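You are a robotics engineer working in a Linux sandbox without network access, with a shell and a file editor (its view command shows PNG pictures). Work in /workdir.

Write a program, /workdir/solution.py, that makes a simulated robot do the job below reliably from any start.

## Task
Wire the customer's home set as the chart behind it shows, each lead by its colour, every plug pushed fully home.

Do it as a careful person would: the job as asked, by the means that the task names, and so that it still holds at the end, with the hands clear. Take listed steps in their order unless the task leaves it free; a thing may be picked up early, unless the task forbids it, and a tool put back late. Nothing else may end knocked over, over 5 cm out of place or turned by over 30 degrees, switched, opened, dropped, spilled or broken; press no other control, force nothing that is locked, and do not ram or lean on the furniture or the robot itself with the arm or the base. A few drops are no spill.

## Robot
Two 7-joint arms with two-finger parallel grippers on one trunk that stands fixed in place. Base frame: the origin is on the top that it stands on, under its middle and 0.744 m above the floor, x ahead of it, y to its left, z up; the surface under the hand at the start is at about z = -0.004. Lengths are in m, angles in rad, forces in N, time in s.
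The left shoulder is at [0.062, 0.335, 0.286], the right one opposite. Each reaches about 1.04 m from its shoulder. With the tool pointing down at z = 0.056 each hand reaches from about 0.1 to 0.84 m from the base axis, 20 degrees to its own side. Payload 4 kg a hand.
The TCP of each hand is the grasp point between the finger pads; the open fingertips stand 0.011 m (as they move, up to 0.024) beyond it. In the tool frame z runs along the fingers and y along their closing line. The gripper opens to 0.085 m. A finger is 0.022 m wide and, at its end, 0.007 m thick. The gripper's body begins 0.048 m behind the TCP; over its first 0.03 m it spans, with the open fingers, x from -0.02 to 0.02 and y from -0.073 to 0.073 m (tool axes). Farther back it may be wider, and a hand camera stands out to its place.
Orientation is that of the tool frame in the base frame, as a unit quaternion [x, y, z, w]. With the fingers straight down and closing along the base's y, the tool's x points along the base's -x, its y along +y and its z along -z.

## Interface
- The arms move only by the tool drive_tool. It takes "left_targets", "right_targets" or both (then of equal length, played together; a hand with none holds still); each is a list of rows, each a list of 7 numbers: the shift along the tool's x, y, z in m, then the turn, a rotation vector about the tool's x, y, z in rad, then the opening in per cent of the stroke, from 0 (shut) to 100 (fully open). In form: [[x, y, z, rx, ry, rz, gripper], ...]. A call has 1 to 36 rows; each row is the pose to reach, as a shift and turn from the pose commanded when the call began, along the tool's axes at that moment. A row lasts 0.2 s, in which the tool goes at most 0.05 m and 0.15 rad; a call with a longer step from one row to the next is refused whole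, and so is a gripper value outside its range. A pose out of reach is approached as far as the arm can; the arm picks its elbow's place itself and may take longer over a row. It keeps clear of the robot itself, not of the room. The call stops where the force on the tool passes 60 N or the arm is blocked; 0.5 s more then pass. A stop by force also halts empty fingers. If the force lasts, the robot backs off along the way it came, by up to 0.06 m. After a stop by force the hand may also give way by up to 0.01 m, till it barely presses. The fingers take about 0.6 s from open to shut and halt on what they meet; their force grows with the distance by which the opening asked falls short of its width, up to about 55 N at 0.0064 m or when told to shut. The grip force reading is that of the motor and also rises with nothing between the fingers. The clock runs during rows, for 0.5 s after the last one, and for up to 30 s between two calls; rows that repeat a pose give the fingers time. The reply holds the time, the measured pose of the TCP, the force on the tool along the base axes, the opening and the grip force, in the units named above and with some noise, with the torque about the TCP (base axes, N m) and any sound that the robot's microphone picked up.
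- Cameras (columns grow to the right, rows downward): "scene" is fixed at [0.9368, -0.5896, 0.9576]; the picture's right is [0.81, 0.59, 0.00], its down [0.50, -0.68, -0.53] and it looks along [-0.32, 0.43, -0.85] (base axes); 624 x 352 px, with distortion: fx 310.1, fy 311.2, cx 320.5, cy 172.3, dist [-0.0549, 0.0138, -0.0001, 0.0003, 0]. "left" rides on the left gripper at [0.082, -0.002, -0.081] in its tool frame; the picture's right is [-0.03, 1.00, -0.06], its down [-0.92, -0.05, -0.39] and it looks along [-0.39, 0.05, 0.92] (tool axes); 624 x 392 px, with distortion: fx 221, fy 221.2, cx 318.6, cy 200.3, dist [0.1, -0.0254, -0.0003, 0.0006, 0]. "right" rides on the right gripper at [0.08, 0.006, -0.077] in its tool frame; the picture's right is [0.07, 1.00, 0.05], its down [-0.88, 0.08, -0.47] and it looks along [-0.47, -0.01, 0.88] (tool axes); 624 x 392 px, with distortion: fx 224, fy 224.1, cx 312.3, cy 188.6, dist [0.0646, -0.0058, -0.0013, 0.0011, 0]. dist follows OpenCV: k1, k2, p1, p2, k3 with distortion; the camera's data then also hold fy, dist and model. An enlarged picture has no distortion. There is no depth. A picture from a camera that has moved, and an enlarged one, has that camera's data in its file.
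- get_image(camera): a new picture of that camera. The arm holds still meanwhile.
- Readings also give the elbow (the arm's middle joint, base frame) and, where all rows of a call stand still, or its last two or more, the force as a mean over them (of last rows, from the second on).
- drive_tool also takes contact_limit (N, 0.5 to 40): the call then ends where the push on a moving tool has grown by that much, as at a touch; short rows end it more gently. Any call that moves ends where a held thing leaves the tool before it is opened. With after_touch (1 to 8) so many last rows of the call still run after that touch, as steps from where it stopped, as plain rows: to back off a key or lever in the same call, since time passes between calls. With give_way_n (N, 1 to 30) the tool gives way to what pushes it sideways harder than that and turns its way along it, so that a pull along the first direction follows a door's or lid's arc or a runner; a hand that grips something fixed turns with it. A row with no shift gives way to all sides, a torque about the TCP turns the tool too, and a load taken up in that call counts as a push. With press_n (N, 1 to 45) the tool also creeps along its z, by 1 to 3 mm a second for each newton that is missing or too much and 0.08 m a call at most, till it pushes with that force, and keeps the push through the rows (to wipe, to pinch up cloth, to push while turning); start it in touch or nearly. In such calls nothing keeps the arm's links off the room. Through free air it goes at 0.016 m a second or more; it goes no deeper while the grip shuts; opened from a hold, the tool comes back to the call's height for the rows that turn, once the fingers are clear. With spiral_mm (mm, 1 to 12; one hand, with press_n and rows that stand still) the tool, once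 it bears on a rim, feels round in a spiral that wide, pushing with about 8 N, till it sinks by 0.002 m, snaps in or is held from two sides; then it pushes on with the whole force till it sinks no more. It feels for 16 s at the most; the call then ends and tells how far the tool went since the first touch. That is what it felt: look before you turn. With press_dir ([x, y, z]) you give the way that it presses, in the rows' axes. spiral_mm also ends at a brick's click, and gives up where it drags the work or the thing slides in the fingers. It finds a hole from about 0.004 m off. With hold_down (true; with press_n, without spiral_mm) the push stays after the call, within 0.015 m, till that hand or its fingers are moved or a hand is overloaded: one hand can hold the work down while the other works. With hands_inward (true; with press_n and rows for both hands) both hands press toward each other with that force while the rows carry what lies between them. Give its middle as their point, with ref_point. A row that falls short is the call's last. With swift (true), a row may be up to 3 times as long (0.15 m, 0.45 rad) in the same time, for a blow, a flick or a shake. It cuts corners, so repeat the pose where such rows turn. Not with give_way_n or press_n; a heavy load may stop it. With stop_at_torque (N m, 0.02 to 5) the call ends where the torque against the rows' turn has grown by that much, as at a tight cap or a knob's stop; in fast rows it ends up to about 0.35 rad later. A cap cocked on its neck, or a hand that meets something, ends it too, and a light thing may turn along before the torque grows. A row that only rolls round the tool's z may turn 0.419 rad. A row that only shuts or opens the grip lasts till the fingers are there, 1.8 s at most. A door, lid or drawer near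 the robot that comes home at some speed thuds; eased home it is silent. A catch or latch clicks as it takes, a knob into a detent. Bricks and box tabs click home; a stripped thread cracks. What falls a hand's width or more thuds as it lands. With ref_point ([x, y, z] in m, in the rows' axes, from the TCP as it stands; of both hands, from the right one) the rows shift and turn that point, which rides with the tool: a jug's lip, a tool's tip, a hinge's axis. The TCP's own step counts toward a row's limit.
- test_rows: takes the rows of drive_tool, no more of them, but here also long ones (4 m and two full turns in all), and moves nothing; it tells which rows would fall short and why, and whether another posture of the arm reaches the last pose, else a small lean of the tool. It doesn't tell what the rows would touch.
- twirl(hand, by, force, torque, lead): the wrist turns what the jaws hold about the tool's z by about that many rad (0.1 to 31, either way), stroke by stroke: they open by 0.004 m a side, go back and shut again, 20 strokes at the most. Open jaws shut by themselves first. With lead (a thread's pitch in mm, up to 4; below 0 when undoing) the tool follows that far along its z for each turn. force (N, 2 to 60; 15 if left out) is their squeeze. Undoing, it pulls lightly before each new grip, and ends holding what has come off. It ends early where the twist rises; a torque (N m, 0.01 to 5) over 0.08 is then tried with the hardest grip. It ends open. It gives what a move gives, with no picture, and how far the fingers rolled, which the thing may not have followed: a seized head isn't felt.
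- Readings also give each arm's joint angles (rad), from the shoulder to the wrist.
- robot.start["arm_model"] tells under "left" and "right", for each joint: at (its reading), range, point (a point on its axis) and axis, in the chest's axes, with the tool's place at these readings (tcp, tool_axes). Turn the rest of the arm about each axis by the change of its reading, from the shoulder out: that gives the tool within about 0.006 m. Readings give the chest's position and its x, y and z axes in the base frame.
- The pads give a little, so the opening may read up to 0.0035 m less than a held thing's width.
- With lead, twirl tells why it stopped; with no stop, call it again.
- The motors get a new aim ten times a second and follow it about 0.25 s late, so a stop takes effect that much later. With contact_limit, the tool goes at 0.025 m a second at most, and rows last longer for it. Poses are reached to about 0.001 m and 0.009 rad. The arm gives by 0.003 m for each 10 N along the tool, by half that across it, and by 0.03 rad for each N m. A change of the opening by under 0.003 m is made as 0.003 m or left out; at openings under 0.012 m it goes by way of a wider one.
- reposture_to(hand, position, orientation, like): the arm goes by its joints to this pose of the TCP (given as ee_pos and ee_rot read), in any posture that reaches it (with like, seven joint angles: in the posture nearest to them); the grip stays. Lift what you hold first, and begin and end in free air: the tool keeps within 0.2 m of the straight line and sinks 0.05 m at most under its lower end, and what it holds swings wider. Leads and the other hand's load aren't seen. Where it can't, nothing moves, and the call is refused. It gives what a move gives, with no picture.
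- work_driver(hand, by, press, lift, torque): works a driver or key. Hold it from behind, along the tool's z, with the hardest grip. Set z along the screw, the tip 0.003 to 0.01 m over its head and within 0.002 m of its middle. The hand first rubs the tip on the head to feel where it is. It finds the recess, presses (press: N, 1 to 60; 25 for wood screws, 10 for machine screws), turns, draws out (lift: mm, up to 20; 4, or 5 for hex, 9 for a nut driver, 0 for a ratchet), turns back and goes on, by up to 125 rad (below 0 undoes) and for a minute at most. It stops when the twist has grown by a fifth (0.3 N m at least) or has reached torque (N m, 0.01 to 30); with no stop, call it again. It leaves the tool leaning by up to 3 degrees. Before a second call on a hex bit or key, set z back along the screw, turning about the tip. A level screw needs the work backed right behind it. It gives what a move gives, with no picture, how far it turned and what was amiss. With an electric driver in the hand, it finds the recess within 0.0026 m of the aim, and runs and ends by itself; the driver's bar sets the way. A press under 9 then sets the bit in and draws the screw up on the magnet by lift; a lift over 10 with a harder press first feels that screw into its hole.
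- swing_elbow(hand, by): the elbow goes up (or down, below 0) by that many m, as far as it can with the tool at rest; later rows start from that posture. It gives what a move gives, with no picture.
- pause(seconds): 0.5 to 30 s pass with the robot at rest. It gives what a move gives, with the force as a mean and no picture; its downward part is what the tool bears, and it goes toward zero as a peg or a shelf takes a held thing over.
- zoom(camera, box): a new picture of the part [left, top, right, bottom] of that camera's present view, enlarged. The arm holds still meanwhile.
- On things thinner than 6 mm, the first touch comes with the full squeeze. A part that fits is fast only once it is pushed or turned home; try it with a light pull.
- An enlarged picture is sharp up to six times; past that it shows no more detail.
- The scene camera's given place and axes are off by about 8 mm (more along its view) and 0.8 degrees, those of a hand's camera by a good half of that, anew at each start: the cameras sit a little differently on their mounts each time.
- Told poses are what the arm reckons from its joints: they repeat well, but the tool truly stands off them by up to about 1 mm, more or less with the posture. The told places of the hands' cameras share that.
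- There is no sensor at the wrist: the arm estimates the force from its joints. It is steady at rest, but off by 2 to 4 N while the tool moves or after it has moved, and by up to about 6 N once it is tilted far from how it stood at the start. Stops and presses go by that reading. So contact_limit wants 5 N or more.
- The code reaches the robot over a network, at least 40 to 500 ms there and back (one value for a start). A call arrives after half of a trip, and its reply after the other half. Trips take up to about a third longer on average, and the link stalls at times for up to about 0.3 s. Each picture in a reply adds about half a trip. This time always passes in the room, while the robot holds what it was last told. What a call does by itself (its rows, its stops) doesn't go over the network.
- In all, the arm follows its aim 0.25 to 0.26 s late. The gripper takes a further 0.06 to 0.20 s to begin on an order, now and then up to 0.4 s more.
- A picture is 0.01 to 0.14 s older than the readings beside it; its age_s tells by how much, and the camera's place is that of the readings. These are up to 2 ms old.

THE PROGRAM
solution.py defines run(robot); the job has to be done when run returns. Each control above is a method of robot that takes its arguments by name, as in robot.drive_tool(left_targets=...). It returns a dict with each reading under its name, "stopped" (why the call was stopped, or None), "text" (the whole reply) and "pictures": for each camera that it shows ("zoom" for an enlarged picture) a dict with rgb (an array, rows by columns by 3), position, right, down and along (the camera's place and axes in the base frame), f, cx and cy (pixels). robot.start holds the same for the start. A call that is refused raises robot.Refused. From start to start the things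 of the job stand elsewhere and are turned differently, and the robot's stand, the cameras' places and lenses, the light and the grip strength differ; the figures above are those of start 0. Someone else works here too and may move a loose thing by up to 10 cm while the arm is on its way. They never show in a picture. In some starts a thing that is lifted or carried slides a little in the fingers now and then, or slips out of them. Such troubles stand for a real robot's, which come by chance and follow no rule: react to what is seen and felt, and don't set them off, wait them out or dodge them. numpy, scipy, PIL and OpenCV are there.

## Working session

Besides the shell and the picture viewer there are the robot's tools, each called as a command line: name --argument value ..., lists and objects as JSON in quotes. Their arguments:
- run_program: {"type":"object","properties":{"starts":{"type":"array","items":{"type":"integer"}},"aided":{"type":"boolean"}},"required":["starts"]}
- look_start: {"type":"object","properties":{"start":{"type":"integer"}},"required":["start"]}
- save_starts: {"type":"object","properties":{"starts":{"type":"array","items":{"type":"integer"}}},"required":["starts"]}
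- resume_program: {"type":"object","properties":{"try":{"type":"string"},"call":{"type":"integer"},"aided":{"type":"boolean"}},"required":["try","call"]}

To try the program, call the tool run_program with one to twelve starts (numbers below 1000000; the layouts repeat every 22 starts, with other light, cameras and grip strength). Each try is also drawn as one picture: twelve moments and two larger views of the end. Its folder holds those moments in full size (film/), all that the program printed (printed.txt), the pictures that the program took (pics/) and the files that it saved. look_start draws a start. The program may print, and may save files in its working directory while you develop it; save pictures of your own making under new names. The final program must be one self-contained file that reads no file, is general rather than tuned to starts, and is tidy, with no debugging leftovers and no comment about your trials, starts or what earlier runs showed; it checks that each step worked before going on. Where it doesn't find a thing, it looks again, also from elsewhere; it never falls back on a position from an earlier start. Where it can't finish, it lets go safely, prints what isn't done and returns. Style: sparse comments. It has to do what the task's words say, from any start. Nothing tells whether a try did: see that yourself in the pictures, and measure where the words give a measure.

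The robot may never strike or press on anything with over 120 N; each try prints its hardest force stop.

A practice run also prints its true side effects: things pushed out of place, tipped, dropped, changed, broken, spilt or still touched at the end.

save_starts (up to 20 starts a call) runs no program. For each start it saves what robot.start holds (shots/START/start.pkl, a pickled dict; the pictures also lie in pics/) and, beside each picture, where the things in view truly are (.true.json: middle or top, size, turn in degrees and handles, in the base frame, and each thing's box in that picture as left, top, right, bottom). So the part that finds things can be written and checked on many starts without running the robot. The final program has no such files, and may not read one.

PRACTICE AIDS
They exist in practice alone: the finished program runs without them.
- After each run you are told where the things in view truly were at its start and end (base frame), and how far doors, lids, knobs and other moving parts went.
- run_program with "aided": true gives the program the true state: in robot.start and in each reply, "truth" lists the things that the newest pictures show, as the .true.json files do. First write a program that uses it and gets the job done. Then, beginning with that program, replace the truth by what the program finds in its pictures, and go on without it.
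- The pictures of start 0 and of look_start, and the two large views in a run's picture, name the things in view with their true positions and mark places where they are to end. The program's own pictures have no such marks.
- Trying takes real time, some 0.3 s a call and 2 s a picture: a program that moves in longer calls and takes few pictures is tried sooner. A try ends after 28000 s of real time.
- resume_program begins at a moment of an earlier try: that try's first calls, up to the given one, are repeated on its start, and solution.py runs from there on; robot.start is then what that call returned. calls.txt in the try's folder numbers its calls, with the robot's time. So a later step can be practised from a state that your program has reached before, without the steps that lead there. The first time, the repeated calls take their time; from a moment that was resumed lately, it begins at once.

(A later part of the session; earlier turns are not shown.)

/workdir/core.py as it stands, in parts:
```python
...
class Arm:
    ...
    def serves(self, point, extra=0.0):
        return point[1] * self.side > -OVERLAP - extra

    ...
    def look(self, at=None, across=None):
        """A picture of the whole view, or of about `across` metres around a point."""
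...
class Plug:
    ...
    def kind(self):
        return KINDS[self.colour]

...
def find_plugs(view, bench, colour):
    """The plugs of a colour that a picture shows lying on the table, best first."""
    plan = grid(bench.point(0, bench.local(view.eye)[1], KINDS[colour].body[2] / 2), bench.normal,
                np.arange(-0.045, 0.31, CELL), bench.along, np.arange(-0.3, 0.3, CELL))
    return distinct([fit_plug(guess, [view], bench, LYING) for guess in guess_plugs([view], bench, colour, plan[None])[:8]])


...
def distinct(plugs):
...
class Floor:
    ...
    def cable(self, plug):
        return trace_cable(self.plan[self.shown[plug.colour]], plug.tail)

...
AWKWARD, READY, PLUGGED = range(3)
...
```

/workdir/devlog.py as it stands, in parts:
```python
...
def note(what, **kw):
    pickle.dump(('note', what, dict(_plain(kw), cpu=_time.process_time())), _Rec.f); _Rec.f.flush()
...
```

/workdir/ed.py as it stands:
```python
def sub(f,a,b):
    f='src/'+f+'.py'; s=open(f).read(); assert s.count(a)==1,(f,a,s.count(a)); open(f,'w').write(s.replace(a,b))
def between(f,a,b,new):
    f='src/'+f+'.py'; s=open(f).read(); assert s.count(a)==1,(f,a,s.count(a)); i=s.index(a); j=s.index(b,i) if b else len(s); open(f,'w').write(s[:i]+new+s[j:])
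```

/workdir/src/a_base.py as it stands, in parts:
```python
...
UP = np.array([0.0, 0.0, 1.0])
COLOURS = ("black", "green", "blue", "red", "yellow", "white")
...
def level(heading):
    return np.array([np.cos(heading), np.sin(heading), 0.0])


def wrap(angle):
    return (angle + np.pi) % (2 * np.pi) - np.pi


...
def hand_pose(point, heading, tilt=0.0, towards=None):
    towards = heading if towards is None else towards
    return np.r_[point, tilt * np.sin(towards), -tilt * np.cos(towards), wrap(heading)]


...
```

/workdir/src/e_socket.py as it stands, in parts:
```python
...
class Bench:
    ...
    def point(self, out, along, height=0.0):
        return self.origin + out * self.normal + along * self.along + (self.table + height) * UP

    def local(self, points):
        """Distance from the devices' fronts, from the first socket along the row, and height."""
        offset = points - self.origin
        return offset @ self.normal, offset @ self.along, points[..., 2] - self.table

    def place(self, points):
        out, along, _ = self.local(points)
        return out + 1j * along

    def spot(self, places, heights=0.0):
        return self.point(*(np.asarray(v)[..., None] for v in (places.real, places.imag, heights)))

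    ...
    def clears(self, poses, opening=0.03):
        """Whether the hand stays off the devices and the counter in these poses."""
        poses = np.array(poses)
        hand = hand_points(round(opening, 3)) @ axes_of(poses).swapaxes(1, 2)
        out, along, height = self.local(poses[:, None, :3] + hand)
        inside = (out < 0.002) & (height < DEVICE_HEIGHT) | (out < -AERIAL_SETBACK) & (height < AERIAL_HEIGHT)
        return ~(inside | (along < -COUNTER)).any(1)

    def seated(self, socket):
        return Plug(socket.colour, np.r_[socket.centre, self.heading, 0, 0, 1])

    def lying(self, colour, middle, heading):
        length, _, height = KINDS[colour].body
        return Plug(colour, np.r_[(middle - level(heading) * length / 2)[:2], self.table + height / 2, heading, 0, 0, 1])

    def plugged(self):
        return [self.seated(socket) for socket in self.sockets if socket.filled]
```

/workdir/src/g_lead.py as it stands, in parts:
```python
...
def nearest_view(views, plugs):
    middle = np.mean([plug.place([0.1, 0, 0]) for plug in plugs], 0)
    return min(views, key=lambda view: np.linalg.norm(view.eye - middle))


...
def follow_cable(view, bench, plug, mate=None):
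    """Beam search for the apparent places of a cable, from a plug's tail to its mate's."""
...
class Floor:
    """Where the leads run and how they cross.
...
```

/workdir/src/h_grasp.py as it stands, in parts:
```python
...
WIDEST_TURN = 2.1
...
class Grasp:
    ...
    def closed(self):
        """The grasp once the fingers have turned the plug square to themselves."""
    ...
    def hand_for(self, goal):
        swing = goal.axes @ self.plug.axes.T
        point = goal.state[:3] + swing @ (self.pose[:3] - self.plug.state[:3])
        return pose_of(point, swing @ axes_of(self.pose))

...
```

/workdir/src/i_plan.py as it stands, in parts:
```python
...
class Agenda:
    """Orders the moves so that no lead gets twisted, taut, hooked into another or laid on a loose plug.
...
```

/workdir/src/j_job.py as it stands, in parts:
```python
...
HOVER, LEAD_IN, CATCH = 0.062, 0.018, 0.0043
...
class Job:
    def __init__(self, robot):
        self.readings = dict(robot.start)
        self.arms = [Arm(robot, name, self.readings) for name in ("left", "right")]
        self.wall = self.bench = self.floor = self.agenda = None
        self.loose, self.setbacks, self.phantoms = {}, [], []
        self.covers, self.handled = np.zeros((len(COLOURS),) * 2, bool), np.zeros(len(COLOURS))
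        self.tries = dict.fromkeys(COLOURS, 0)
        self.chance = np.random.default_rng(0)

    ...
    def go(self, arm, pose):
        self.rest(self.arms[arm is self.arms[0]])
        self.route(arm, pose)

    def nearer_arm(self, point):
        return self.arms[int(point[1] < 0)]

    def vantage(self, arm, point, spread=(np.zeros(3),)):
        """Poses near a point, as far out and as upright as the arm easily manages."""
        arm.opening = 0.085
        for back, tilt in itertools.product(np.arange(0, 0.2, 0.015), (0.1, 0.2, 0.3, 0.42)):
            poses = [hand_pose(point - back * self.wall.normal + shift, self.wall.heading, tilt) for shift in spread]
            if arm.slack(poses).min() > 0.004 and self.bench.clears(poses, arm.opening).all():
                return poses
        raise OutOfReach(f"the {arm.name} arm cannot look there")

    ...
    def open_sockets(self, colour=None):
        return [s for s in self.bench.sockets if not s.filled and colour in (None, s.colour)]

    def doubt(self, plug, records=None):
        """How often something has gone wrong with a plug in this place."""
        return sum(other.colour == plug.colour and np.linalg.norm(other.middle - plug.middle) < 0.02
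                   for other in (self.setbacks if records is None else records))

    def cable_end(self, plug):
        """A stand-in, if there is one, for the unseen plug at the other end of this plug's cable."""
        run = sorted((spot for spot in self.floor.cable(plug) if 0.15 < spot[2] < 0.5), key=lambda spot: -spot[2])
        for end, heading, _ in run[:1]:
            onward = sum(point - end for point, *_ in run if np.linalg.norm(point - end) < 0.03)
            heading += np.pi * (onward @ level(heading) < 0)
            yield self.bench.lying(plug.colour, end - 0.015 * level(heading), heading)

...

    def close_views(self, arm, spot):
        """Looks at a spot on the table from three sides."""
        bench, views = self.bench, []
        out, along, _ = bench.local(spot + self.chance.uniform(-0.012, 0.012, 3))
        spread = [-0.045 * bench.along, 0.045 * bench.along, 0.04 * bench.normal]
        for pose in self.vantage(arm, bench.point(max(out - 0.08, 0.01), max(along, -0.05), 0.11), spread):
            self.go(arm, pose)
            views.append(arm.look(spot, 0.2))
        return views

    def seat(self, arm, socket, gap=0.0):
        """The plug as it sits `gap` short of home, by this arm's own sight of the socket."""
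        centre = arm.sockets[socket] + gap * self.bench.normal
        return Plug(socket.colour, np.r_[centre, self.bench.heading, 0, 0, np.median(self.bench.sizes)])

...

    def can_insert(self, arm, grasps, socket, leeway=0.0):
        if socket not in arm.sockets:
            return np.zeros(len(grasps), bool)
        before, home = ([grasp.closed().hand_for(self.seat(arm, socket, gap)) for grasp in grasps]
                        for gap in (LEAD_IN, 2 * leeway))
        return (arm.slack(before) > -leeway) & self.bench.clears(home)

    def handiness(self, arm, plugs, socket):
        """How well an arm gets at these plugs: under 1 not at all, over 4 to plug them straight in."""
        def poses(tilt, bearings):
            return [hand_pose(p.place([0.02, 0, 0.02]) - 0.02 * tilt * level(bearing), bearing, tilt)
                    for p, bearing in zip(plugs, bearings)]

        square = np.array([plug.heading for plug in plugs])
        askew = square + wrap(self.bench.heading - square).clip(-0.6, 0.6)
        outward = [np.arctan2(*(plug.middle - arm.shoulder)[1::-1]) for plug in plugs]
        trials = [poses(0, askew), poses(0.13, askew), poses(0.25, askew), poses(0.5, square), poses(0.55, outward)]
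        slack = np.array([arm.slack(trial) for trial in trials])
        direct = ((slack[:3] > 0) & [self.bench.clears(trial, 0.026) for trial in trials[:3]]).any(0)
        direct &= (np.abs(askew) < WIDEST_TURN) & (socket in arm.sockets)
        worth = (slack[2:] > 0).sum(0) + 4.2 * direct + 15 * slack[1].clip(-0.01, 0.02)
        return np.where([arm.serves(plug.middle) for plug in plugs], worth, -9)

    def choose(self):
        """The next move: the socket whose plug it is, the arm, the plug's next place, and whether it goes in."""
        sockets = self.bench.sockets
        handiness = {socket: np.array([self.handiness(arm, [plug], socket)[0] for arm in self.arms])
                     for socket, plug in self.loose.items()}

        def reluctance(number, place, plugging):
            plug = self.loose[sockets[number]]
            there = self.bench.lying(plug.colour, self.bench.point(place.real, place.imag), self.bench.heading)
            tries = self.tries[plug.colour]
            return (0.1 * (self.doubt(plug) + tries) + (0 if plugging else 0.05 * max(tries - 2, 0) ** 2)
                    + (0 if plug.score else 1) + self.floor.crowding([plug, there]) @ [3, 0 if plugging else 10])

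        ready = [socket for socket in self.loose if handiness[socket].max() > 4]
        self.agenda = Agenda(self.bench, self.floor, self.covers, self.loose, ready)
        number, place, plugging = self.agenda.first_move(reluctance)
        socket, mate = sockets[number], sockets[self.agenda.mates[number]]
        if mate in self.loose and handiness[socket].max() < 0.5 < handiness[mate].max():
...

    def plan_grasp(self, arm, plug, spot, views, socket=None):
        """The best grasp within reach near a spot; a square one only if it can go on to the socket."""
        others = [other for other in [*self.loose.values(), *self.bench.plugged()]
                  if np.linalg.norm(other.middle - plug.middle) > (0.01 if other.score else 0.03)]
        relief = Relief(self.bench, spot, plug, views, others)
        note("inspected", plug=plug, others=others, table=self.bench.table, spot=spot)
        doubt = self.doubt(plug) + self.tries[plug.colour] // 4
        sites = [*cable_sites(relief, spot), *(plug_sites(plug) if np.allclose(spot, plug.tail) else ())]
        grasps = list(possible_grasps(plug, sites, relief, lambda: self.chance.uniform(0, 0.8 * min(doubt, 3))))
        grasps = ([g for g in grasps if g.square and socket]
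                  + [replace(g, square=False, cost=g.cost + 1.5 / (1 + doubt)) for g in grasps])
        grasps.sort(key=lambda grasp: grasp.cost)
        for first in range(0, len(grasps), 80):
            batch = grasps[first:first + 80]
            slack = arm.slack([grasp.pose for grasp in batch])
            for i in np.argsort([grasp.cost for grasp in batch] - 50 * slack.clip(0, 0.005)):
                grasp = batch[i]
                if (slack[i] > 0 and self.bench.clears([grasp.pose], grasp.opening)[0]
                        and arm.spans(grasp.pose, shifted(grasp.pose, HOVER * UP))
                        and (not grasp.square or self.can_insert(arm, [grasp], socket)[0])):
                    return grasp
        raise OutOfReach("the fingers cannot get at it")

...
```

```bash
cd /workdir && cat devlog.py; echo ------; cat t17.py; echo ------; cat t47.py; echo ------; cat pv.py; echo -----; cat rv.py; echo ----; cat ov.py; echo; cat lg.py; cat ed.py; cat build.sh; nproc; free -g
```

```text
# ---- development wrapper
import pickle, traceback, time as _time
np.set_printoptions(precision=4, suppress=True, linewidth=200)
cv2.setNumThreads(1)
def _plain(v):
    if isinstance(v, (list, tuple)): return [_plain(x) for x in v]
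    if isinstance(v, dict): return {k: _plain(x) for k, x in v.items()}
    if isinstance(v, (Plug, Grasp, Bench, Wall, Socket)): return {'__c': type(v).__name__, **_plain(vars(v))}
    if isinstance(v, Exception): return '' if isinstance(v, Trouble) else repr(v) + str([(f.name, f.lineno) for f in traceback.extract_tb(v.__traceback__)[1:]])
    return v
def note(what, **kw):
    pickle.dump(('note', what, dict(_plain(kw), cpu=_time.process_time())), _Rec.f); _Rec.f.flush()
class _Rec:
    def __init__(s, r):
        s.r = r; s.start = r.start; s.Refused = r.Refused; _Rec.f = open('log.pkl', 'wb'); s.n = 0; s.truth = None
        s.save('start', {}, r.start)
    def save(s, name, kw, rep):
        rep = dict(rep, n=s.n); rep['pictures'] = {k: dict(p, rgb=cv2.imencode('.jpg', p['rgb'], [cv2.IMWRITE_JPEG_QUALITY, 95, cv2.IMWRITE_JPEG_SAMPLING_FACTOR, cv2.IMWRITE_JPEG_SAMPLING_FACTOR_444])[1].tobytes()) for k, p in rep.get('pictures', {}).items()}
        pickle.dump((name, kw, rep), s.f); s.f.flush(); s.truth = rep.get('truth')
    def __getattr__(s, name):
        def call(**kw):
            s.n += 1
            try: rep = getattr(s.r, name)(**kw)
            except s.Refused as e:
                s.save(name, kw, {'refused': str(e)}); raise
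            s.save(name, kw, rep); return rep
        return call
_run = run
def run(robot):
    try: _run(_Rec(robot))
    except Exception as e: print('CRASH', repr(e), [(f.name, f.lineno) for f in traceback.extract_tb(e.__traceback__)[1:]])
------
# offline replay of survey + planner on a logged run: t17.py RUN [attempts]
from rv import *
import time
def job(R,i=None):
    j=Job.__new__(Job); j.wall=R.wall; j.bench=b=R.bench; j.setbacks=[]; j.phantoms=[]; j.covers=np.zeros((6,6),bool); j.handled=np.zeros(6); j.tries=dict.fromkeys(COLOURS,0); j.chance=np.random.default_rng(0); b.sizes=[1.]
    j.arms=[Arm(None,n,R.L[0][2]) for n in('left','right')]
    for a in j.arms: a.wall=j.wall; a.sockets={s:s.centre for s in b.sockets if a.serves(s.centre)}
    j.notes={}; core.note=lambda w,**k:j.notes.update({w:k})
    if i is not None:
        for s in b.sockets: s.filled=False
        for a in R.att[:i]:
            for w,r in a['ev']:
                if w=='seated': b.sockets[r['socket']].filled=r['score']>0.4
        V=list(R.att[i]['over']); j.go=lambda *a:None
        for a in j.arms: a.look=lambda *x:V.pop(0)
        j.survey()
    return j
if __name__=='__main__':
  R=Run(sys.argv[1]); b=R.bench
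  for i in map(int,sys.argv[2].split(',')) if sys.argv[2:] else range(len(R.att)):
    a=R.att[i]
    if 'inspected' not in a: continue
    t0=time.time(); j=job(R,i); t=time.time(); s,arm,place,plugging=j.choose(); t1=time.time()
    print(i,'plan',arm.name,' '.join('%d%s'%(i,'' if pl else '>%d'%(g[1]*100)) for i,g,pl in j.agenda.plan),[ (p.colour,R.loc(p)) for p in j.loose.values() if not p.score])
    p=a['inspected']['plug']; s=min(j.loose,key=lambda s:np.linalg.norm(j.loose[s].middle-p.middle)); H=[j.handiness(x,[p],s)[0] for x in j.arms]; arm=j.arms[np.argmax(H)]
    j.close_views=lambda *x:a['views'][:3]
    try: g=j.plan_grasp(arm,p,p.tail,a['views'][:3],s)
    except Trouble as e:
        print('  ',p.colour,R.loc(p),np.round(H,1),e)
        try: arm,g=j.plan_haul(p)
        except Trouble as e: print('   haul',e,np.round(b.local(j.notes['haul']['spot']),3),j.notes['haul']['distance']); continue
    t2=time.time(); pose=None if g.square else j.resting_pose(arm,g,s,np.r_[HANDY,b.local(s.centre)[1]]); A=axes_of(g.pose); tip=g.tip
    print('  ',p.colour[:3],R.loc(p),np.round(H),'SQ' if g.square else R.loc(j.notes['goal']['goal'])+str(np.round(b.local(pose[:3]),3)),'c%.1f w%d o%d'%(g.cost,g.width*1000,g.opening*1000),'x%d z%.1f'%(1000*(tip-p.state[:3])@p.axes[:,0],1000*(tip[2]-b.table)),'t%.2f/%.2f ask%.1f sl%.0f'%(A[2,0],A[2,1],wrap(g.pose[5]-p.heading),1000*arm.slack([g.pose])[0]),np.round([t-t0,t1-t,t2-t1,time.time()-t2]))
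------
# survey regression against logs
from t17 import *
import glob
for n in sorted(sum((glob.glob('runs/%s_start*'%k) for k in sys.argv[1:]),[]),key=lambda x:int(x.split('start')[1])):
    R=Run(n[5:]); b=R.bench; out=n[5:]
    for i in (0,9):
        if i>=len(R.att) or 'survey' not in R.att[i]: continue
        j=job(R,i); new=list(j.loose.values()); old=R.att[i]['survey']['plugs']
        same=lambda p,q:p.colour==q.colour and np.linalg.norm(p.middle-q.middle)<.004 and abs(wrap(p.heading-q.heading))<.3
        out+=' |%d/%d min%.2f'%(len(new),len(j.open_sockets()),min(p.score for p in new))+''.join(' +'+p.colour[:3]+R.loc(p) for p in new if not any(same(p,q) for q in old))+''.join(' -'+p.colour[:3]+R.loc(p) for p in old if not any(same(p,q) for q in new))
    print(out)
------
# plans per attempt
from rv import *
for x in sys.argv[1:]:
    n,k,*r=x.split(':'); R=Run(n+'_start'+k); b=R.bench; lo,hi=map(int,r[0].split('-')) if r else (0,99)
    for i,a in enumerate(R.att):
        if 'attempt' in a and lo<=i<=hi:
            r=a['attempt']; P=r['plan'] or []; g=a.get('grasp',{}).get('grasp')
            print(i,r['arm'][0],r['plug'].colour[:3]+R.loc(r['plug']),'SQ' if g and g.square else R.loc(a['goal']['goal']) if 'goal' in a else '','|',len(P),' '.join('%d%s'%(n,'' if pl else '>%d'%round(g.imag*100)) for n,g,pl in P[:14]))
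-----
# run viewer: load(dir) -> R with .views (each has .n, .truth), .notes, .bench ; attempts
import core,lg,numpy as np,sys,warnings,cv2
from core import *
from sv import seg,draw,BGR
from mont import mont
warnings.simplefilter('ignore'); np.set_printoptions(precision=3,suppress=True,linewidth=220); core.note=lambda *a,**k:None
def obj(v):
    if isinstance(v,list): return [obj(x) for x in v]
        d={k:obj(x) for k,x in v.items() if k!='__c'}
        if '__c' not in v: return d
        c=getattr(core,v['__c']); o=c.__new__(c); o.__dict__.update(d); return o
    return v
class Run:
    def __init__(s,name):
        s.name=name; s.L=lg.read('runs/'+name); s.ev=[]; st=s.L[0][2]; s.views=[]; s.bench=None
        for n,kw,r in s.L:
            if n=='note':
                r=obj(r); r['n']=st.get('n'); r['st']=st; s.ev.append((kw,r))
                if kw=='mapped': s.bench=r['bench']; s.wall=r['wall']; s.mounts=r['mounts']; s.map=r
            elif n=='zoom' and 'refused' not in r:
                h=kw['camera']; v=View(r['pictures']['zoom'],np.zeros(6),Arm(None,h,st).pose,st[h+'_grip_width']); v.arm=h; v.truth=r.get('truth'); v.n=r['n']; v.st=st
                s.views.append(v); s.ev.append(('view',v))
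            elif 'refused' not in r: st=r; s.ev.append(('call',dict(r,kw=kw,name=n)))
        if s.bench:
            for v in s.views: v.remount(s.mounts[v.arm])
            s.casts={h:colour_cast([v for v in s.views if v.arm==h and v.n<=s.map['n'] and v.hand[2]<0.2],s.bench) for h in s.mounts}
            for v in s.views: v.cast=s.casts[v.arm]; v.cut_out=None
        s.att=[]; cur=None; pend=[]
        for w,r in s.ev:
            if w in('survey','again','final'):
                cur={w:r,'n':r['n'],'over':pend[-4:],'views':[],'push':[],'calls':[],'ev':[]}
                if s.att and w=='survey': s.att[-1]['views']=s.att[-1]['views'][:-4]
                s.att.append(cur)
            elif w=='view':
                pend.append(r)
                if cur: cur['views'].append(r)
            elif cur and w=='call': cur['calls'].append(r)
            elif cur and w=='push': cur['push'].append(r)
            elif cur: cur[w]=r; r['view']=pend[-1]
            if cur: cur['ev'].append((w,r))
    def loc(s,p): return '(%d,%d|%d)'%(*(1000*np.array(s.bench.local(p.middle)[:2])),np.degrees(wrap(p.heading-s.bench.heading)))
    def plain(s,i):
        a=s.att[i]; P=a['push']
        return 'attempt' in a and 'trouble' not in a and 'caught' not in a and 'snag' not in a and P and P[-1]['snapped'] and sum(r['asked']==0 for r in P)==1 and len(P)<=8 and a['seated']['off'][0]<0.0016 and a['seated']['score']>0.5 and not any('leant' in c['text'] for c in a['calls'])
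    def short(s,i):
        a=s.att[i]; return '%s%d:%d'%(a['attempt']['plug'].colour[:3],a['attempt']['socket'],[r['asked'] for r in a['push'] if r['snapped']][0])
    def line(s,i):
        a=s.att[i]; mm=lambda v:','.join('%.1f'%x for x in np.atleast_1d(1000*v))
        t='%d n%d'%(i,a['n'])+(' miss%d'%a['survey']['missing'] if a.get('survey',{}).get('missing') else '')
        if 'again' in a: t+=' AGAIN %d'%a['again']['socket']
        if 'attempt' in a: r=a['attempt']; t+=' %s %s%s s%.1f>%d%s'%(r['arm'][0],r['plug'].colour,s.loc(r['plug']),r['plug'].score,r['socket'],'' if r['free'] else '!%d'%(1000*(np.imag(r['place']) if np.ndim(r['place'])==0 else r['place'][1])))
        if 'inspected' in a: p=a['inspected']['plug']; t+=' i%.1f z%d'%(p.score,round(1000*s.bench.local(p.middle)[2]))
        if 'grasp' in a: g=a['grasp']['grasp']; t+=' %s c%.1f t%.2f'%('SQ' if g.square else 'st%d'%(g.width*1000)+(s.loc(a['goal']['goal']) if 'goal' in a else ''),g.cost,np.hypot(*g.pose[3:5]))
        if 'haul' in a: t+=' HAUL%d(%d,%d)'%(1000*a['haul']['distance'],*(1000*np.array(s.bench.local(a['haul']['spot'])[:2])))
        if 'snag' in a: t+=' SNAG'
        if 'inspected' in a and abs(a['inspected']['plug'].state[5])>0.5: t+=' ROLL%.1f'%a['inspected']['plug'].state[5]
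        if 'caught' in a: t+=' CAUGHT%s'%a['caught']['force']
        if 'hover' in a and (a['hover']['score']<0.5 or np.abs(a['hover']['shift'][:2]).max()>0.0015): t+=' h%.2f[%s]'%(a['hover']['score'],mm(a['hover']['shift'][:2]))
        if 'touch' in a: t+=' touch'+mm(a['touch']['short'])
        if 'grip' in a: t+=' w'+mm(a['grip']['width'])
        for w,r in a['ev']:
            if w=='inhand': t+=' ih%.2f[%s]'%(r['score'],mm(r['off']))
        if a['push']: t+=' P '+' '.join('%s/%d%s'%(mm(r['gap']),r['force'],'*'*r['snapped']) for r in a['push'] if r.get('asked',1))
        if 'final' in a: S=[r for w,r in a['ev'] if w=='seated']; t+=' FINAL min%.2f gap%s'%(min(r['score'] for r in S),mm(np.percentile([r['off'][0] for r in S],[0,100]))) if S else ' FINAL'
        elif 'seated' in a: t+=' seat%.1f[%s]'%(a['seated']['score'],mm(a['seated']['off']))
        if any('leant' in c['text'] for c in a['calls']): t+=' LEANT'
        if 'trouble' in a: t+=' !! '+a['trouble']['why'][:60]+a['trouble'].get('error','')
        return t
def calls(R,a,b):
    for w,r in R.ev:
        if w=='call' and a<=r['n']<=b:
            h=r['kw'].get('hand') or ('left' if 'left_targets' in r['kw'] else 'right'); A=Arm(None,h,r)
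            print(r['n'],r['name'][:5],h[0],r['clock'],np.round(A.pose,4),r[h+'_force'],r[h+'_grip_width'],np.round(r[h+'_joint angles'],1),str(lg.extra(r))[:110])
if __name__=='__main__':
    import glob
    for n in [x for a in sys.argv[1:] if a[0]!='-' for x in sorted(glob.glob('runs/'+(a if '_' in a else a+'_*')),key=lambda x:int(x.split('start')[1]))]:
        R=Run(n[5:]); print('==',n[5:],'L%d'%(int(n.split('start')[1])%22),'cpu',[round(r['cpu']) for w,r in R.ev if w not in('view','call')][-1:],'t',[r['clock'] for w,r in R.ev if w=='call'][-1:],' '.join(R.short(i) for i in range(len(R.att)) if R.plain(i)),open(n+'/printed.txt').read().replace('Not done: the','ND').replace('plug is not home in socket','').replace('\n',' ')[:300])
        seen={}
        for i,a in enumerate(R.att):
            if R.plain(i): continue
            if '-t' in sys.argv and not ({'trouble','haul','caught','final','again','snag'}&set(a) or a['push'] or 'ROLL' in R.line(i)): continue
            key=('attempt' in a and a['attempt']['socket'],a.get('trouble',{}).get('why',i)); seen[key]=seen.get(key,0)+1
            if seen[key]<=2: print(R.line(i))
        print('   n',len(R.att),{k:v for k,v in seen.items() if v>2})
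----
# ov.py 018:11:0,5,9 ... -> v/a.png plan mosaics of the surveys (devices at the bottom, socket 0 on the right)
from rv import *
def plan(R,i,px=0.0012):
    a=R.att[i]; b=R.bench; G=grid(b.point(0,0,0.008),b.normal,np.arange(0.3,-0.035,-px),b.along,np.arange(0.9,-0.15,-px))
    S=np.array([v.sample(G,v.unhidden()) for v in a['over']]); D=np.array([np.abs((G-v.eye)@b.along) for v in a['over']])+9*np.isnan(S[...,0])
    im=np.take_along_axis(S,D.argmin(0)[None,...,None],0)[0]; im=np.uint8(255*(np.nan_to_num(im)/255)**0.8)[...,::-1].copy()
    uv=lambda p:(int((0.9-b.local(p)[1])/px),int((0.3-b.local(p)[0])/px))
    for p in a['survey']['plugs']: cv2.circle(im,uv(p.middle),2,(255,0,255),-1)
    if 'attempt' in a: cv2.circle(im,uv(a['attempt']['plug'].middle),22,(255,0,255),1)
    if 'grasp' in a: cv2.arrowedLine(im,uv(a['attempt']['plug'].middle),uv(a['goal']['goal'].middle if 'goal' in a else b.sockets[a['attempt']['socket']].centre),(255,0,255),1)
    cv2.putText(im,'%s:%d'%(R.name.split('start')[1],i),(3,14),0,0.5,(0,255,255)); return im
if __name__=='__main__':
    ims=[]
    for x in sys.argv[1:]:
        n,k,i=x.split(':'); R=Run(n+'_start'+k); ims+=[plan(R,int(j)) for j in i.split(',')]
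    mont(ims,2,'v/a.png')

import pickle,cv2,numpy as np,glob
def read(d):
    f=open(d+'/log.pkl','rb'); out=[]
    while True:
        try: n,kw,r=pickle.load(f)
        except Exception: return out
        for p in r.get('pictures',{}).values(): p['rgb']=cv2.imdecode(np.frombuffer(p['rgb'],np.uint8),1)
        out.append((n,kw,r))
def extra(r): return [l for l in r.get('text','').split('\n') if not l.startswith(('left_','right_','clock','chest')) and 'joints allow' not in l]
def sub(f,a,b):
    f='src/'+f+'.py'; s=open(f).read(); assert s.count(a)==1,(f,a,s.count(a)); open(f,'w').write(s.replace(a,b))
def between(f,a,b,new):
    f='src/'+f+'.py'; s=open(f).read(); assert s.count(a)==1,(f,a,s.count(a)); i=s.index(a); j=s.index(b,i) if b else len(s); open(f,'w').write(s[:i]+new+s[j:])
#!/bin/bash
# build.sh [devfile...] : core.py = the real program; solution.py = core + dev wrappers
cd /workdir; cat src/[a-z]_*.py > core.py; cat core.py "$@" > solution.py; python3 -c "import solution"
2
               total        used        free      shared  buff/cache   available
Mem:               3           0           3           0           0           3
Swap:              0           0           0
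```

```bash
cd /workdir && cat t52.py; echo -----; cat mkresume.py; echo ----; ls runs | tail -30; cat src/b_view.py | head -70
```

```text
from t17 import *
for n in sys.argv[1:]:
  R=Run(n); b=R.bench; j=job(R); print(n,'wall',b.local(R.wall.origin)[0],R.wall.top-b.table,np.degrees(b.heading),np.linalg.norm(R.wall.origin))
  for k in (0,9,10,11):
    s=b.sockets[k]; al=b.local(s.centre)[1]
    for arm in j.arms:
        if s not in arm.sockets: continue
        o=''
        for t in (0.13,0.21,0.26,0.3,0.37):
            outs=np.arange(0.0,0.2,0.002); sl=arm.slack([hand_pose(b.lying(s.colour,b.point(x,al),b.heading).place([0.02-0.02*t,0,0.02]),b.heading,t) for x in outs])
            p=j.seat(arm,s); G=[Grasp(hand_pose(p.place([bh-0.02*t,0,0.02]),b.heading,t),p,0.02,0.026,True) for bh in(0.015,0.018,0.021,0.024,0.028)]
            o+=' t%.2f: out<=%d ins %s'%(t,1000*outs[sl>0].max(initial=0),''.join('01'[int(x)] for x in j.can_insert(arm,G,s)))
        print(k,arm.name,o)
-----
# mkresume.py RUN ATTEMPT ROUNDS -> solution.py that goes on from that attempt's survey; prints the call to resume at
from rv import *
import pickle,base64,os,lg
R=Run(sys.argv[1]); a=R.att[int(sys.argv[2])]; raw=[r for n,kw,r in R.L if n=='note' and kw=='mapped'][0]; st=dict(R.L[0][2]); st.pop('truth',None)
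st['pictures']={k:dict(p,rgb=p['rgb'].shape) for k,p in st['pictures'].items()}
blob=base64.b64encode(pickle.dumps((raw,st,a['survey']['filled'],a['survey'].get('covers'),R.casts)))
open('dev_resume.py','w').write('''
import base64
def _obj(v):
    if isinstance(v,list): return [_obj(x) for x in v]
        d={k:_obj(x) for k,x in v.items() if k!='__c'}
        if '__c' not in v: return d
        c=globals()[v['__c']]; o=c.__new__(c); o.__dict__.update(d); return o
    return v
def _wire(self):
    raw,st,filled,covers,casts=pickle.loads(base64.b64decode(%r)); m=_obj(raw); self.bench,self.wall=m['bench'],m['wall']
    for p in st['pictures'].values(): p['rgb']=np.zeros(p['rgb'],np.uint8)
    if covers is not None: self.covers=covers
    for s,f in zip(self.bench.sockets,filled): s.filled=s.home=f
    for a in self.arms:
        a.robot.start=st; a.wall=self.wall; a.cast=casts[a.name]; a.mount=m['mounts'][a.name]; a.sockets=dict(zip([s for s in self.bench.sockets if a.serves(s.centre)],m['sockets'][a.name]))
    note('mapped',**{k:m[k] for k in('bench','wall','mounts','sockets')}); self.plug_all()
Job.wire=_wire; ROUNDS=%s
'''%(blob,sys.argv[3]))
os.system('./build.sh devlog.py dev_resume.py'); print('resume',sys.argv[1],'at',a['n']-1)
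----
019_start26
019_start28
019_start29
019_start31
019_start32
019_start37
019_start42
019_start43
020_start44
020_start46
020_start48
020_start50
020_start51
020_start53
020_start54
020_start55
020_start56
020_start59
020_start64
020_start65
021_start66
021_start67
021_start68
021_start69
021_start71
021_start74
021_start76
021_start79
021_start80
021_start86
# Cameras

class View:
    """An undistorted picture with its camera."""

    def __init__(self, picture, mount, hand=None, opening=None, cast=0.0):
        self.hand, self.opening, self.cast = hand, opening, cast
        self.rgb = np.ascontiguousarray(picture["rgb"], np.uint8)
        self.f = picture["f"]
        self.centre = np.array([picture["cx"], picture["cy"]]) - 0.5
        self.told_eye = np.array(picture["position"])
        self.told_axes = np.column_stack([picture[k] for k in ("right", "down", "along")])
        self.remount(mount)

    def remount(self, mount):
        self.eye = self.told_eye + self.told_axes @ mount[:3]
        self.axes = self.told_axes @ turn(mount[3:])
        self.cut_out = self.colours = None

    def project(self, points):
        local = (points - self.eye) @ self.axes
        return self.centre + self.f * local[..., :2] / np.maximum(local[..., 2:], 1e-3)

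    def sights(self, pixels):
        flat = (np.asarray(pixels) - self.centre) / self.f
        return np.concatenate([flat, np.ones_like(flat[..., :1])], -1)

    def ground(self, z):
        """Where each pixel's ray meets a level plane."""
        height, width = self.rgb.shape[:2]
        rays = self.sights(np.dstack(np.meshgrid(np.arange(width), np.arange(height)))) @ self.axes.T
        return self.eye + rays * (self.eye[2] - z) / np.maximum(-rays[..., 2:], 1e-3)

    def sample(self, points, image=None):
        """The picture at a 2-D array of points; NaN where they are out of view."""
        image = np.asarray(self.rgb if image is None else image, np.float32)
        pixels = np.float32(np.clip(self.project(points), -9, 9999))
        return cv2.remap(image, pixels, None, cv2.INTER_LINEAR, borderValue=(np.nan,) * 4)

    def hand_mask(self):
        """The pixels that the gripper's own fingers hide."""
        mask = np.zeros(self.rgb.shape[:2], np.uint8)
        for part in finger_parts(self.opening):
            corners = self.project(self.hand[:3] + part @ axes_of(self.hand).T)
            cv2.fillConvexPoly(mask, cv2.convexHull(np.int32(np.round(corners))), 1)
        return cv2.dilate(mask, np.ones((3, 3)), iterations=1 + int(self.f / 400)) > 0

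    def unhidden(self):
        if self.cut_out is None:
            self.cut_out = np.float32(np.where(self.hand_mask()[..., None], np.nan, self.rgb))
        return self.cut_out


def match_features(views):
    sift, found, pairs = cv2.SIFT_create(contrastThreshold=0.015), {}, []
    for i, view in enumerate(views):
        keys, codes = sift.detectAndCompute(cv2.cvtColor(view.rgb, cv2.COLOR_RGB2GRAY), None)
        small = np.array([key.size < 10 for key in keys])
        if small.sum() > 10:
            found[i] = view.sights(cv2.KeyPoint_convert(keys)[small] - 0.25), codes[small]
    for i, j in itertools.combinations(found, 2):
        if np.linalg.norm(views[i].eye - views[j].eye) < 0.03:
            continue
        for best, second in cv2.BFMatcher().knnMatch(found[i][1], found[j][1], k=2):
            a, b = found[i][0][best.queryIdx], found[j][0][best.trainIdx]
            if best.distance < 0.75 * second.distance and np.linalg.norm(a - b) > 0.02:
                pairs.append([i, j, *a, *b])
    return np.array(pairs).reshape(-1, 8)
```

```bash
cd /workdir && cat > e1.py <<'EOF'
from ed import *
J='j_job'
sub(J,'''        self.covers, self.handled = np.zeros((len(COLOURS),) * 2, bool), np.zeros(len(COLOURS))
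        self.tries = dict.fromkeys(COLOURS, 0)
''','''        self.tries = collections.Counter()
''')
sub(J,'''    def vantage(self''','''    def arm_for(self, socket):
        return max(self.arms, key=lambda arm: (socket in arm.sockets, arm is self.nearer_arm(socket.centre)))

    def vantage(self''')
sub(J,'''        for back, tilt in itertools.product(np.arange(0, 0.2, 0.015), (0.1, 0.2, 0.3, 0.42)):
            poses = [hand_pose(point - back * self.wall.normal + shift, self.wall.heading, tilt) for shift in spread]
''','''        for rise, back, tilt in itertools.product((0, 0.02, 0.05), np.arange(0, 0.2, 0.015), (0.1, 0.2, 0.3, 0.42)):
            middle = point + rise * UP - back * self.wall.normal
            poses = [hand_pose(middle + shift, self.wall.heading, tilt + 3 * rise) for shift in spread]
''')
between(J,'    def cable_end(self','    def close_views','''    def cable_end(self, views, plug):
        """A stand-in for the unseen plug at the other end of this plug's cable."""
        before, *_, end = self.bench.spot(follow_cable(nearest_view(views, [plug]), self.bench, plug)[-5:])
        return self.bench.lying(plug.colour, 2 * end - before, np.arctan2(*(before - end)[1::-1]))

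    def survey(self):
        """Finds a loose plug for each open socket; a lead's left end belongs in its left socket."""
        bench, views, self.loose = self.bench, [], {}
        out, aside = self.chance.uniform((0.06, -0.04), (0.11, 0.04))
        first = min(self.arms, key=lambda arm: arm.pose[2])
        for along in aside + np.linspace(0.02, bench.length, 4)[::-first.side]:
            arm = self.nearer_arm(bench.point(out, along))
            self.go(arm, *self.vantage(arm, bench.point(out, along, 0.24)))
            views.append(arm.look(bench.point(0.15, along), 0.56))
        colours = [colour for colour in COLOURS if self.open_sockets(colour)]
        plugs = distinct([plug for view in views for colour in colours for plug in find_plugs(view, bench, colour)])
        for plug in plugs:
            plug.score -= 0.12 * self.doubt(plug, self.phantoms) + 0.12 * (bench.local(plug.middle)[0] < 0.006)
        for colour in colours:
            sockets = self.open_sockets(colour)
            ends = [plug for plug in distinct(plugs) if plug.colour == colour][:len(sockets)]
            known = ends + [plug for plug in bench.plugged() if plug.colour == colour]
            if len(known) == 1:
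                ends.append(self.cable_end(views, known[0]))
            left = sum(level(plug.heading + np.pi / 2) for plug in ends) + 0.5 * bench.along
            self.loose.update(zip(sockets, sorted(ends, key=lambda plug: plug.place([0.1, 0, 0]) @ left)))
        self.floor = Floor(bench, views, self.loose)

''')
between(J,'    def can_insert(self','    def plan_grasp','''    def can_insert(self, arm, grasps, socket, leeway=0.0):
        before, home = ([grasp.closed().hand_for(self.seat(arm, socket, gap)) for grasp in grasps]
                        for gap in (LEAD_IN, 2 * leeway))
        return (arm.slack(before) > -leeway) & self.bench.clears(home)

    def pushing_grasps(self, arm, socket):
        """The grasps in which an arm can push home a plug that stands in a socket, best first."""
        plug, grasps = self.seat(arm, socket, socket.gap), []
        for tilt, behind in itertools.product((0.08, 0.15, 0.21, 0.26, 0.3), (0.018, 0.022, 0.026)):
            pose = hand_pose(plug.place([behind - 0.016 * tilt, 0, 0.016]), plug.heading, tilt)
            grasps.append(Grasp(pose, plug, plug.kind.body[1], plug.kind.body[1] + 0.006, True))
        return list(itertools.compress(grasps, self.can_insert(arm, grasps, socket)))

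    def share_out(self):
        """Leaves a socket that only one arm can fill to that arm."""
        for socket, (arm, other) in itertools.product(self.bench.sockets, itertools.permutations(self.arms)):
            if socket in arm.sockets and socket in other.sockets:
                if self.pushing_grasps(other, socket) and not self.pushing_grasps(arm, socket):
                    del arm.sockets[socket]

    def handiness(self, arm, plugs, fills=True):
        """How well an arm gets at these plugs: under 1 not at all, over 4 to plug them straight in."""
        def poses(tilt, bearings):
            return [hand_pose(p.place([0.02, 0, 0.02]) - 0.02 * tilt * level(bearing), bearing, tilt)
                    for p, bearing in zip(plugs, bearings)]

        square = np.array([plug.heading for plug in plugs])
        askew = square + wrap(self.bench.heading - square).clip(-0.6, 0.6)
        outward = [np.arctan2(*(plug.middle - arm.shoulder)[1::-1]) for plug in plugs]
        trials = [poses(0, askew), poses(0.13, askew), poses(0.26, askew), poses(0.5, square), poses(0.55, outward)]
        slack = np.array([arm.slack(trial) for trial in trials])
        direct = ((slack[:3] > 0) & [self.bench.clears(trial, 0.026) for trial in trials[:3]]).any(0)
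        direct &= (np.abs(askew) < WIDEST_TURN) & fills
        worth = (slack[2:] > 0).sum(0) + 4.2 * direct + 15 * slack[1].clip(-0.01, 0.02)
        return np.where([arm.serves(plug.middle, 0.03) for plug in plugs], worth, -9)

    def spare_places(self):
        """In each lane along the row, the places at which the arms best take up a plug, and their handiness."""
        def handiness(arm, places):
            return self.handiness(arm, [bench.lying("white", spot, bench.heading) for spot in bench.spot(places)])

        bench, places = self.bench, []
        lanes = 1j * np.arange(-0.1, bench.length + 0.1, 0.02)
        for arm in self.arms:
            served = lanes[arm.serves(bench.spot(0.065 + lanes).T)]
            outs = [np.where(handiness(arm, out + 0.01 + served) > 4, out, 0.035) for out in (0.05, 0.065)]
            places += list(np.max(outs, 0) + served)
        places = np.unique(places)
        return places, [handiness(arm, places) * arm.serves(bench.spot(places).T) for arm in self.arms]

    def choose(self):
        """The next move: the socket whose plug it is, the arm, the plug's next place, and whether it goes in."""
        bench, sockets, (spare, handy) = self.bench, self.bench.sockets, self.spare
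        plugs = [self.loose.get(socket) or bench.seated(socket) for socket in sockets]
        places = np.r_[bench.place(np.array([plug.middle for plug in [*plugs, *map(bench.seated, sockets)]])), spare]
        fills = np.array([[socket in arm.sockets for socket in sockets] for arm in self.arms])
        now = np.array([self.handiness(arm, plugs, own) for arm, own in zip(self.arms, fills)])
        loose = np.array([socket in self.loose for socket in sockets])
        states = np.c_[np.diag(np.where(loose, now.max(0) > 4, PLUGGED)), PLUGGED * np.eye(len(sockets), dtype=int),
                       fills.T @ (np.array(handy) > 4)]
        now = np.where(now >= np.minimum(now.max(0) - 0.2, 1.5), now, -9)
        reached = np.c_[now > -9, fills, np.array(handy) > 2.5]
        tries = np.array([self.tries[socket] for socket in sockets])
        self.agenda = Agenda(sockets, self.floor, places, states, reached.T @ reached, now.max(0) < 0.5, 0.15 * tries ** 2)
        reluctance = [0.1 * self.doubt(plug) + 0.5 * (not plug.score) for plug in plugs] + 0.1 * tries
        plan = self.agenda.plan(np.minimum(reluctance, 0.9))
        number, goal = plan[0]
        note("plan", plan=[(n, places[g], states[n, g] == PLUGGED) for n, g in plan], cost=self.agenda.cost, covers=self.floor.covers, links=self.floor.links)
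        worth = now[:, number] + 5 * reached[:, goal] + self.chance.uniform(0, 2 * self.doubt(plugs[number]), 2)
        return sockets[number], self.arms[np.argmax(worth)], places[goal], states[number, goal] == PLUGGED

''')
sub(J,"self.tries[plug.colour] // 4","self.tries[socket] // 3")
EOF
python3 e1.py && grep -n "tries" src/j_job.py
```

```text
16:        self.tries = collections.Counter()
278:        tries = np.array([self.tries[socket] for socket in sockets])
279:        self.agenda = Agenda(sockets, self.floor, places, states, reached.T @ reached, now.max(0) < 0.5, 0.15 * tries ** 2)
280:        reluctance = [0.1 * self.doubt(plug) + 0.5 * (not plug.score) for plug in plugs] + 0.1 * tries
293:        doubt = self.doubt(plug) + self.tries[socket] // 3
369:        costs += self.chance.uniform(0, 0.1 * self.tries[plug.colour], len(costs))
589:                    self.tries[socket.colour] = 0 if socket.filled else self.tries[socket.colour] + 1
```

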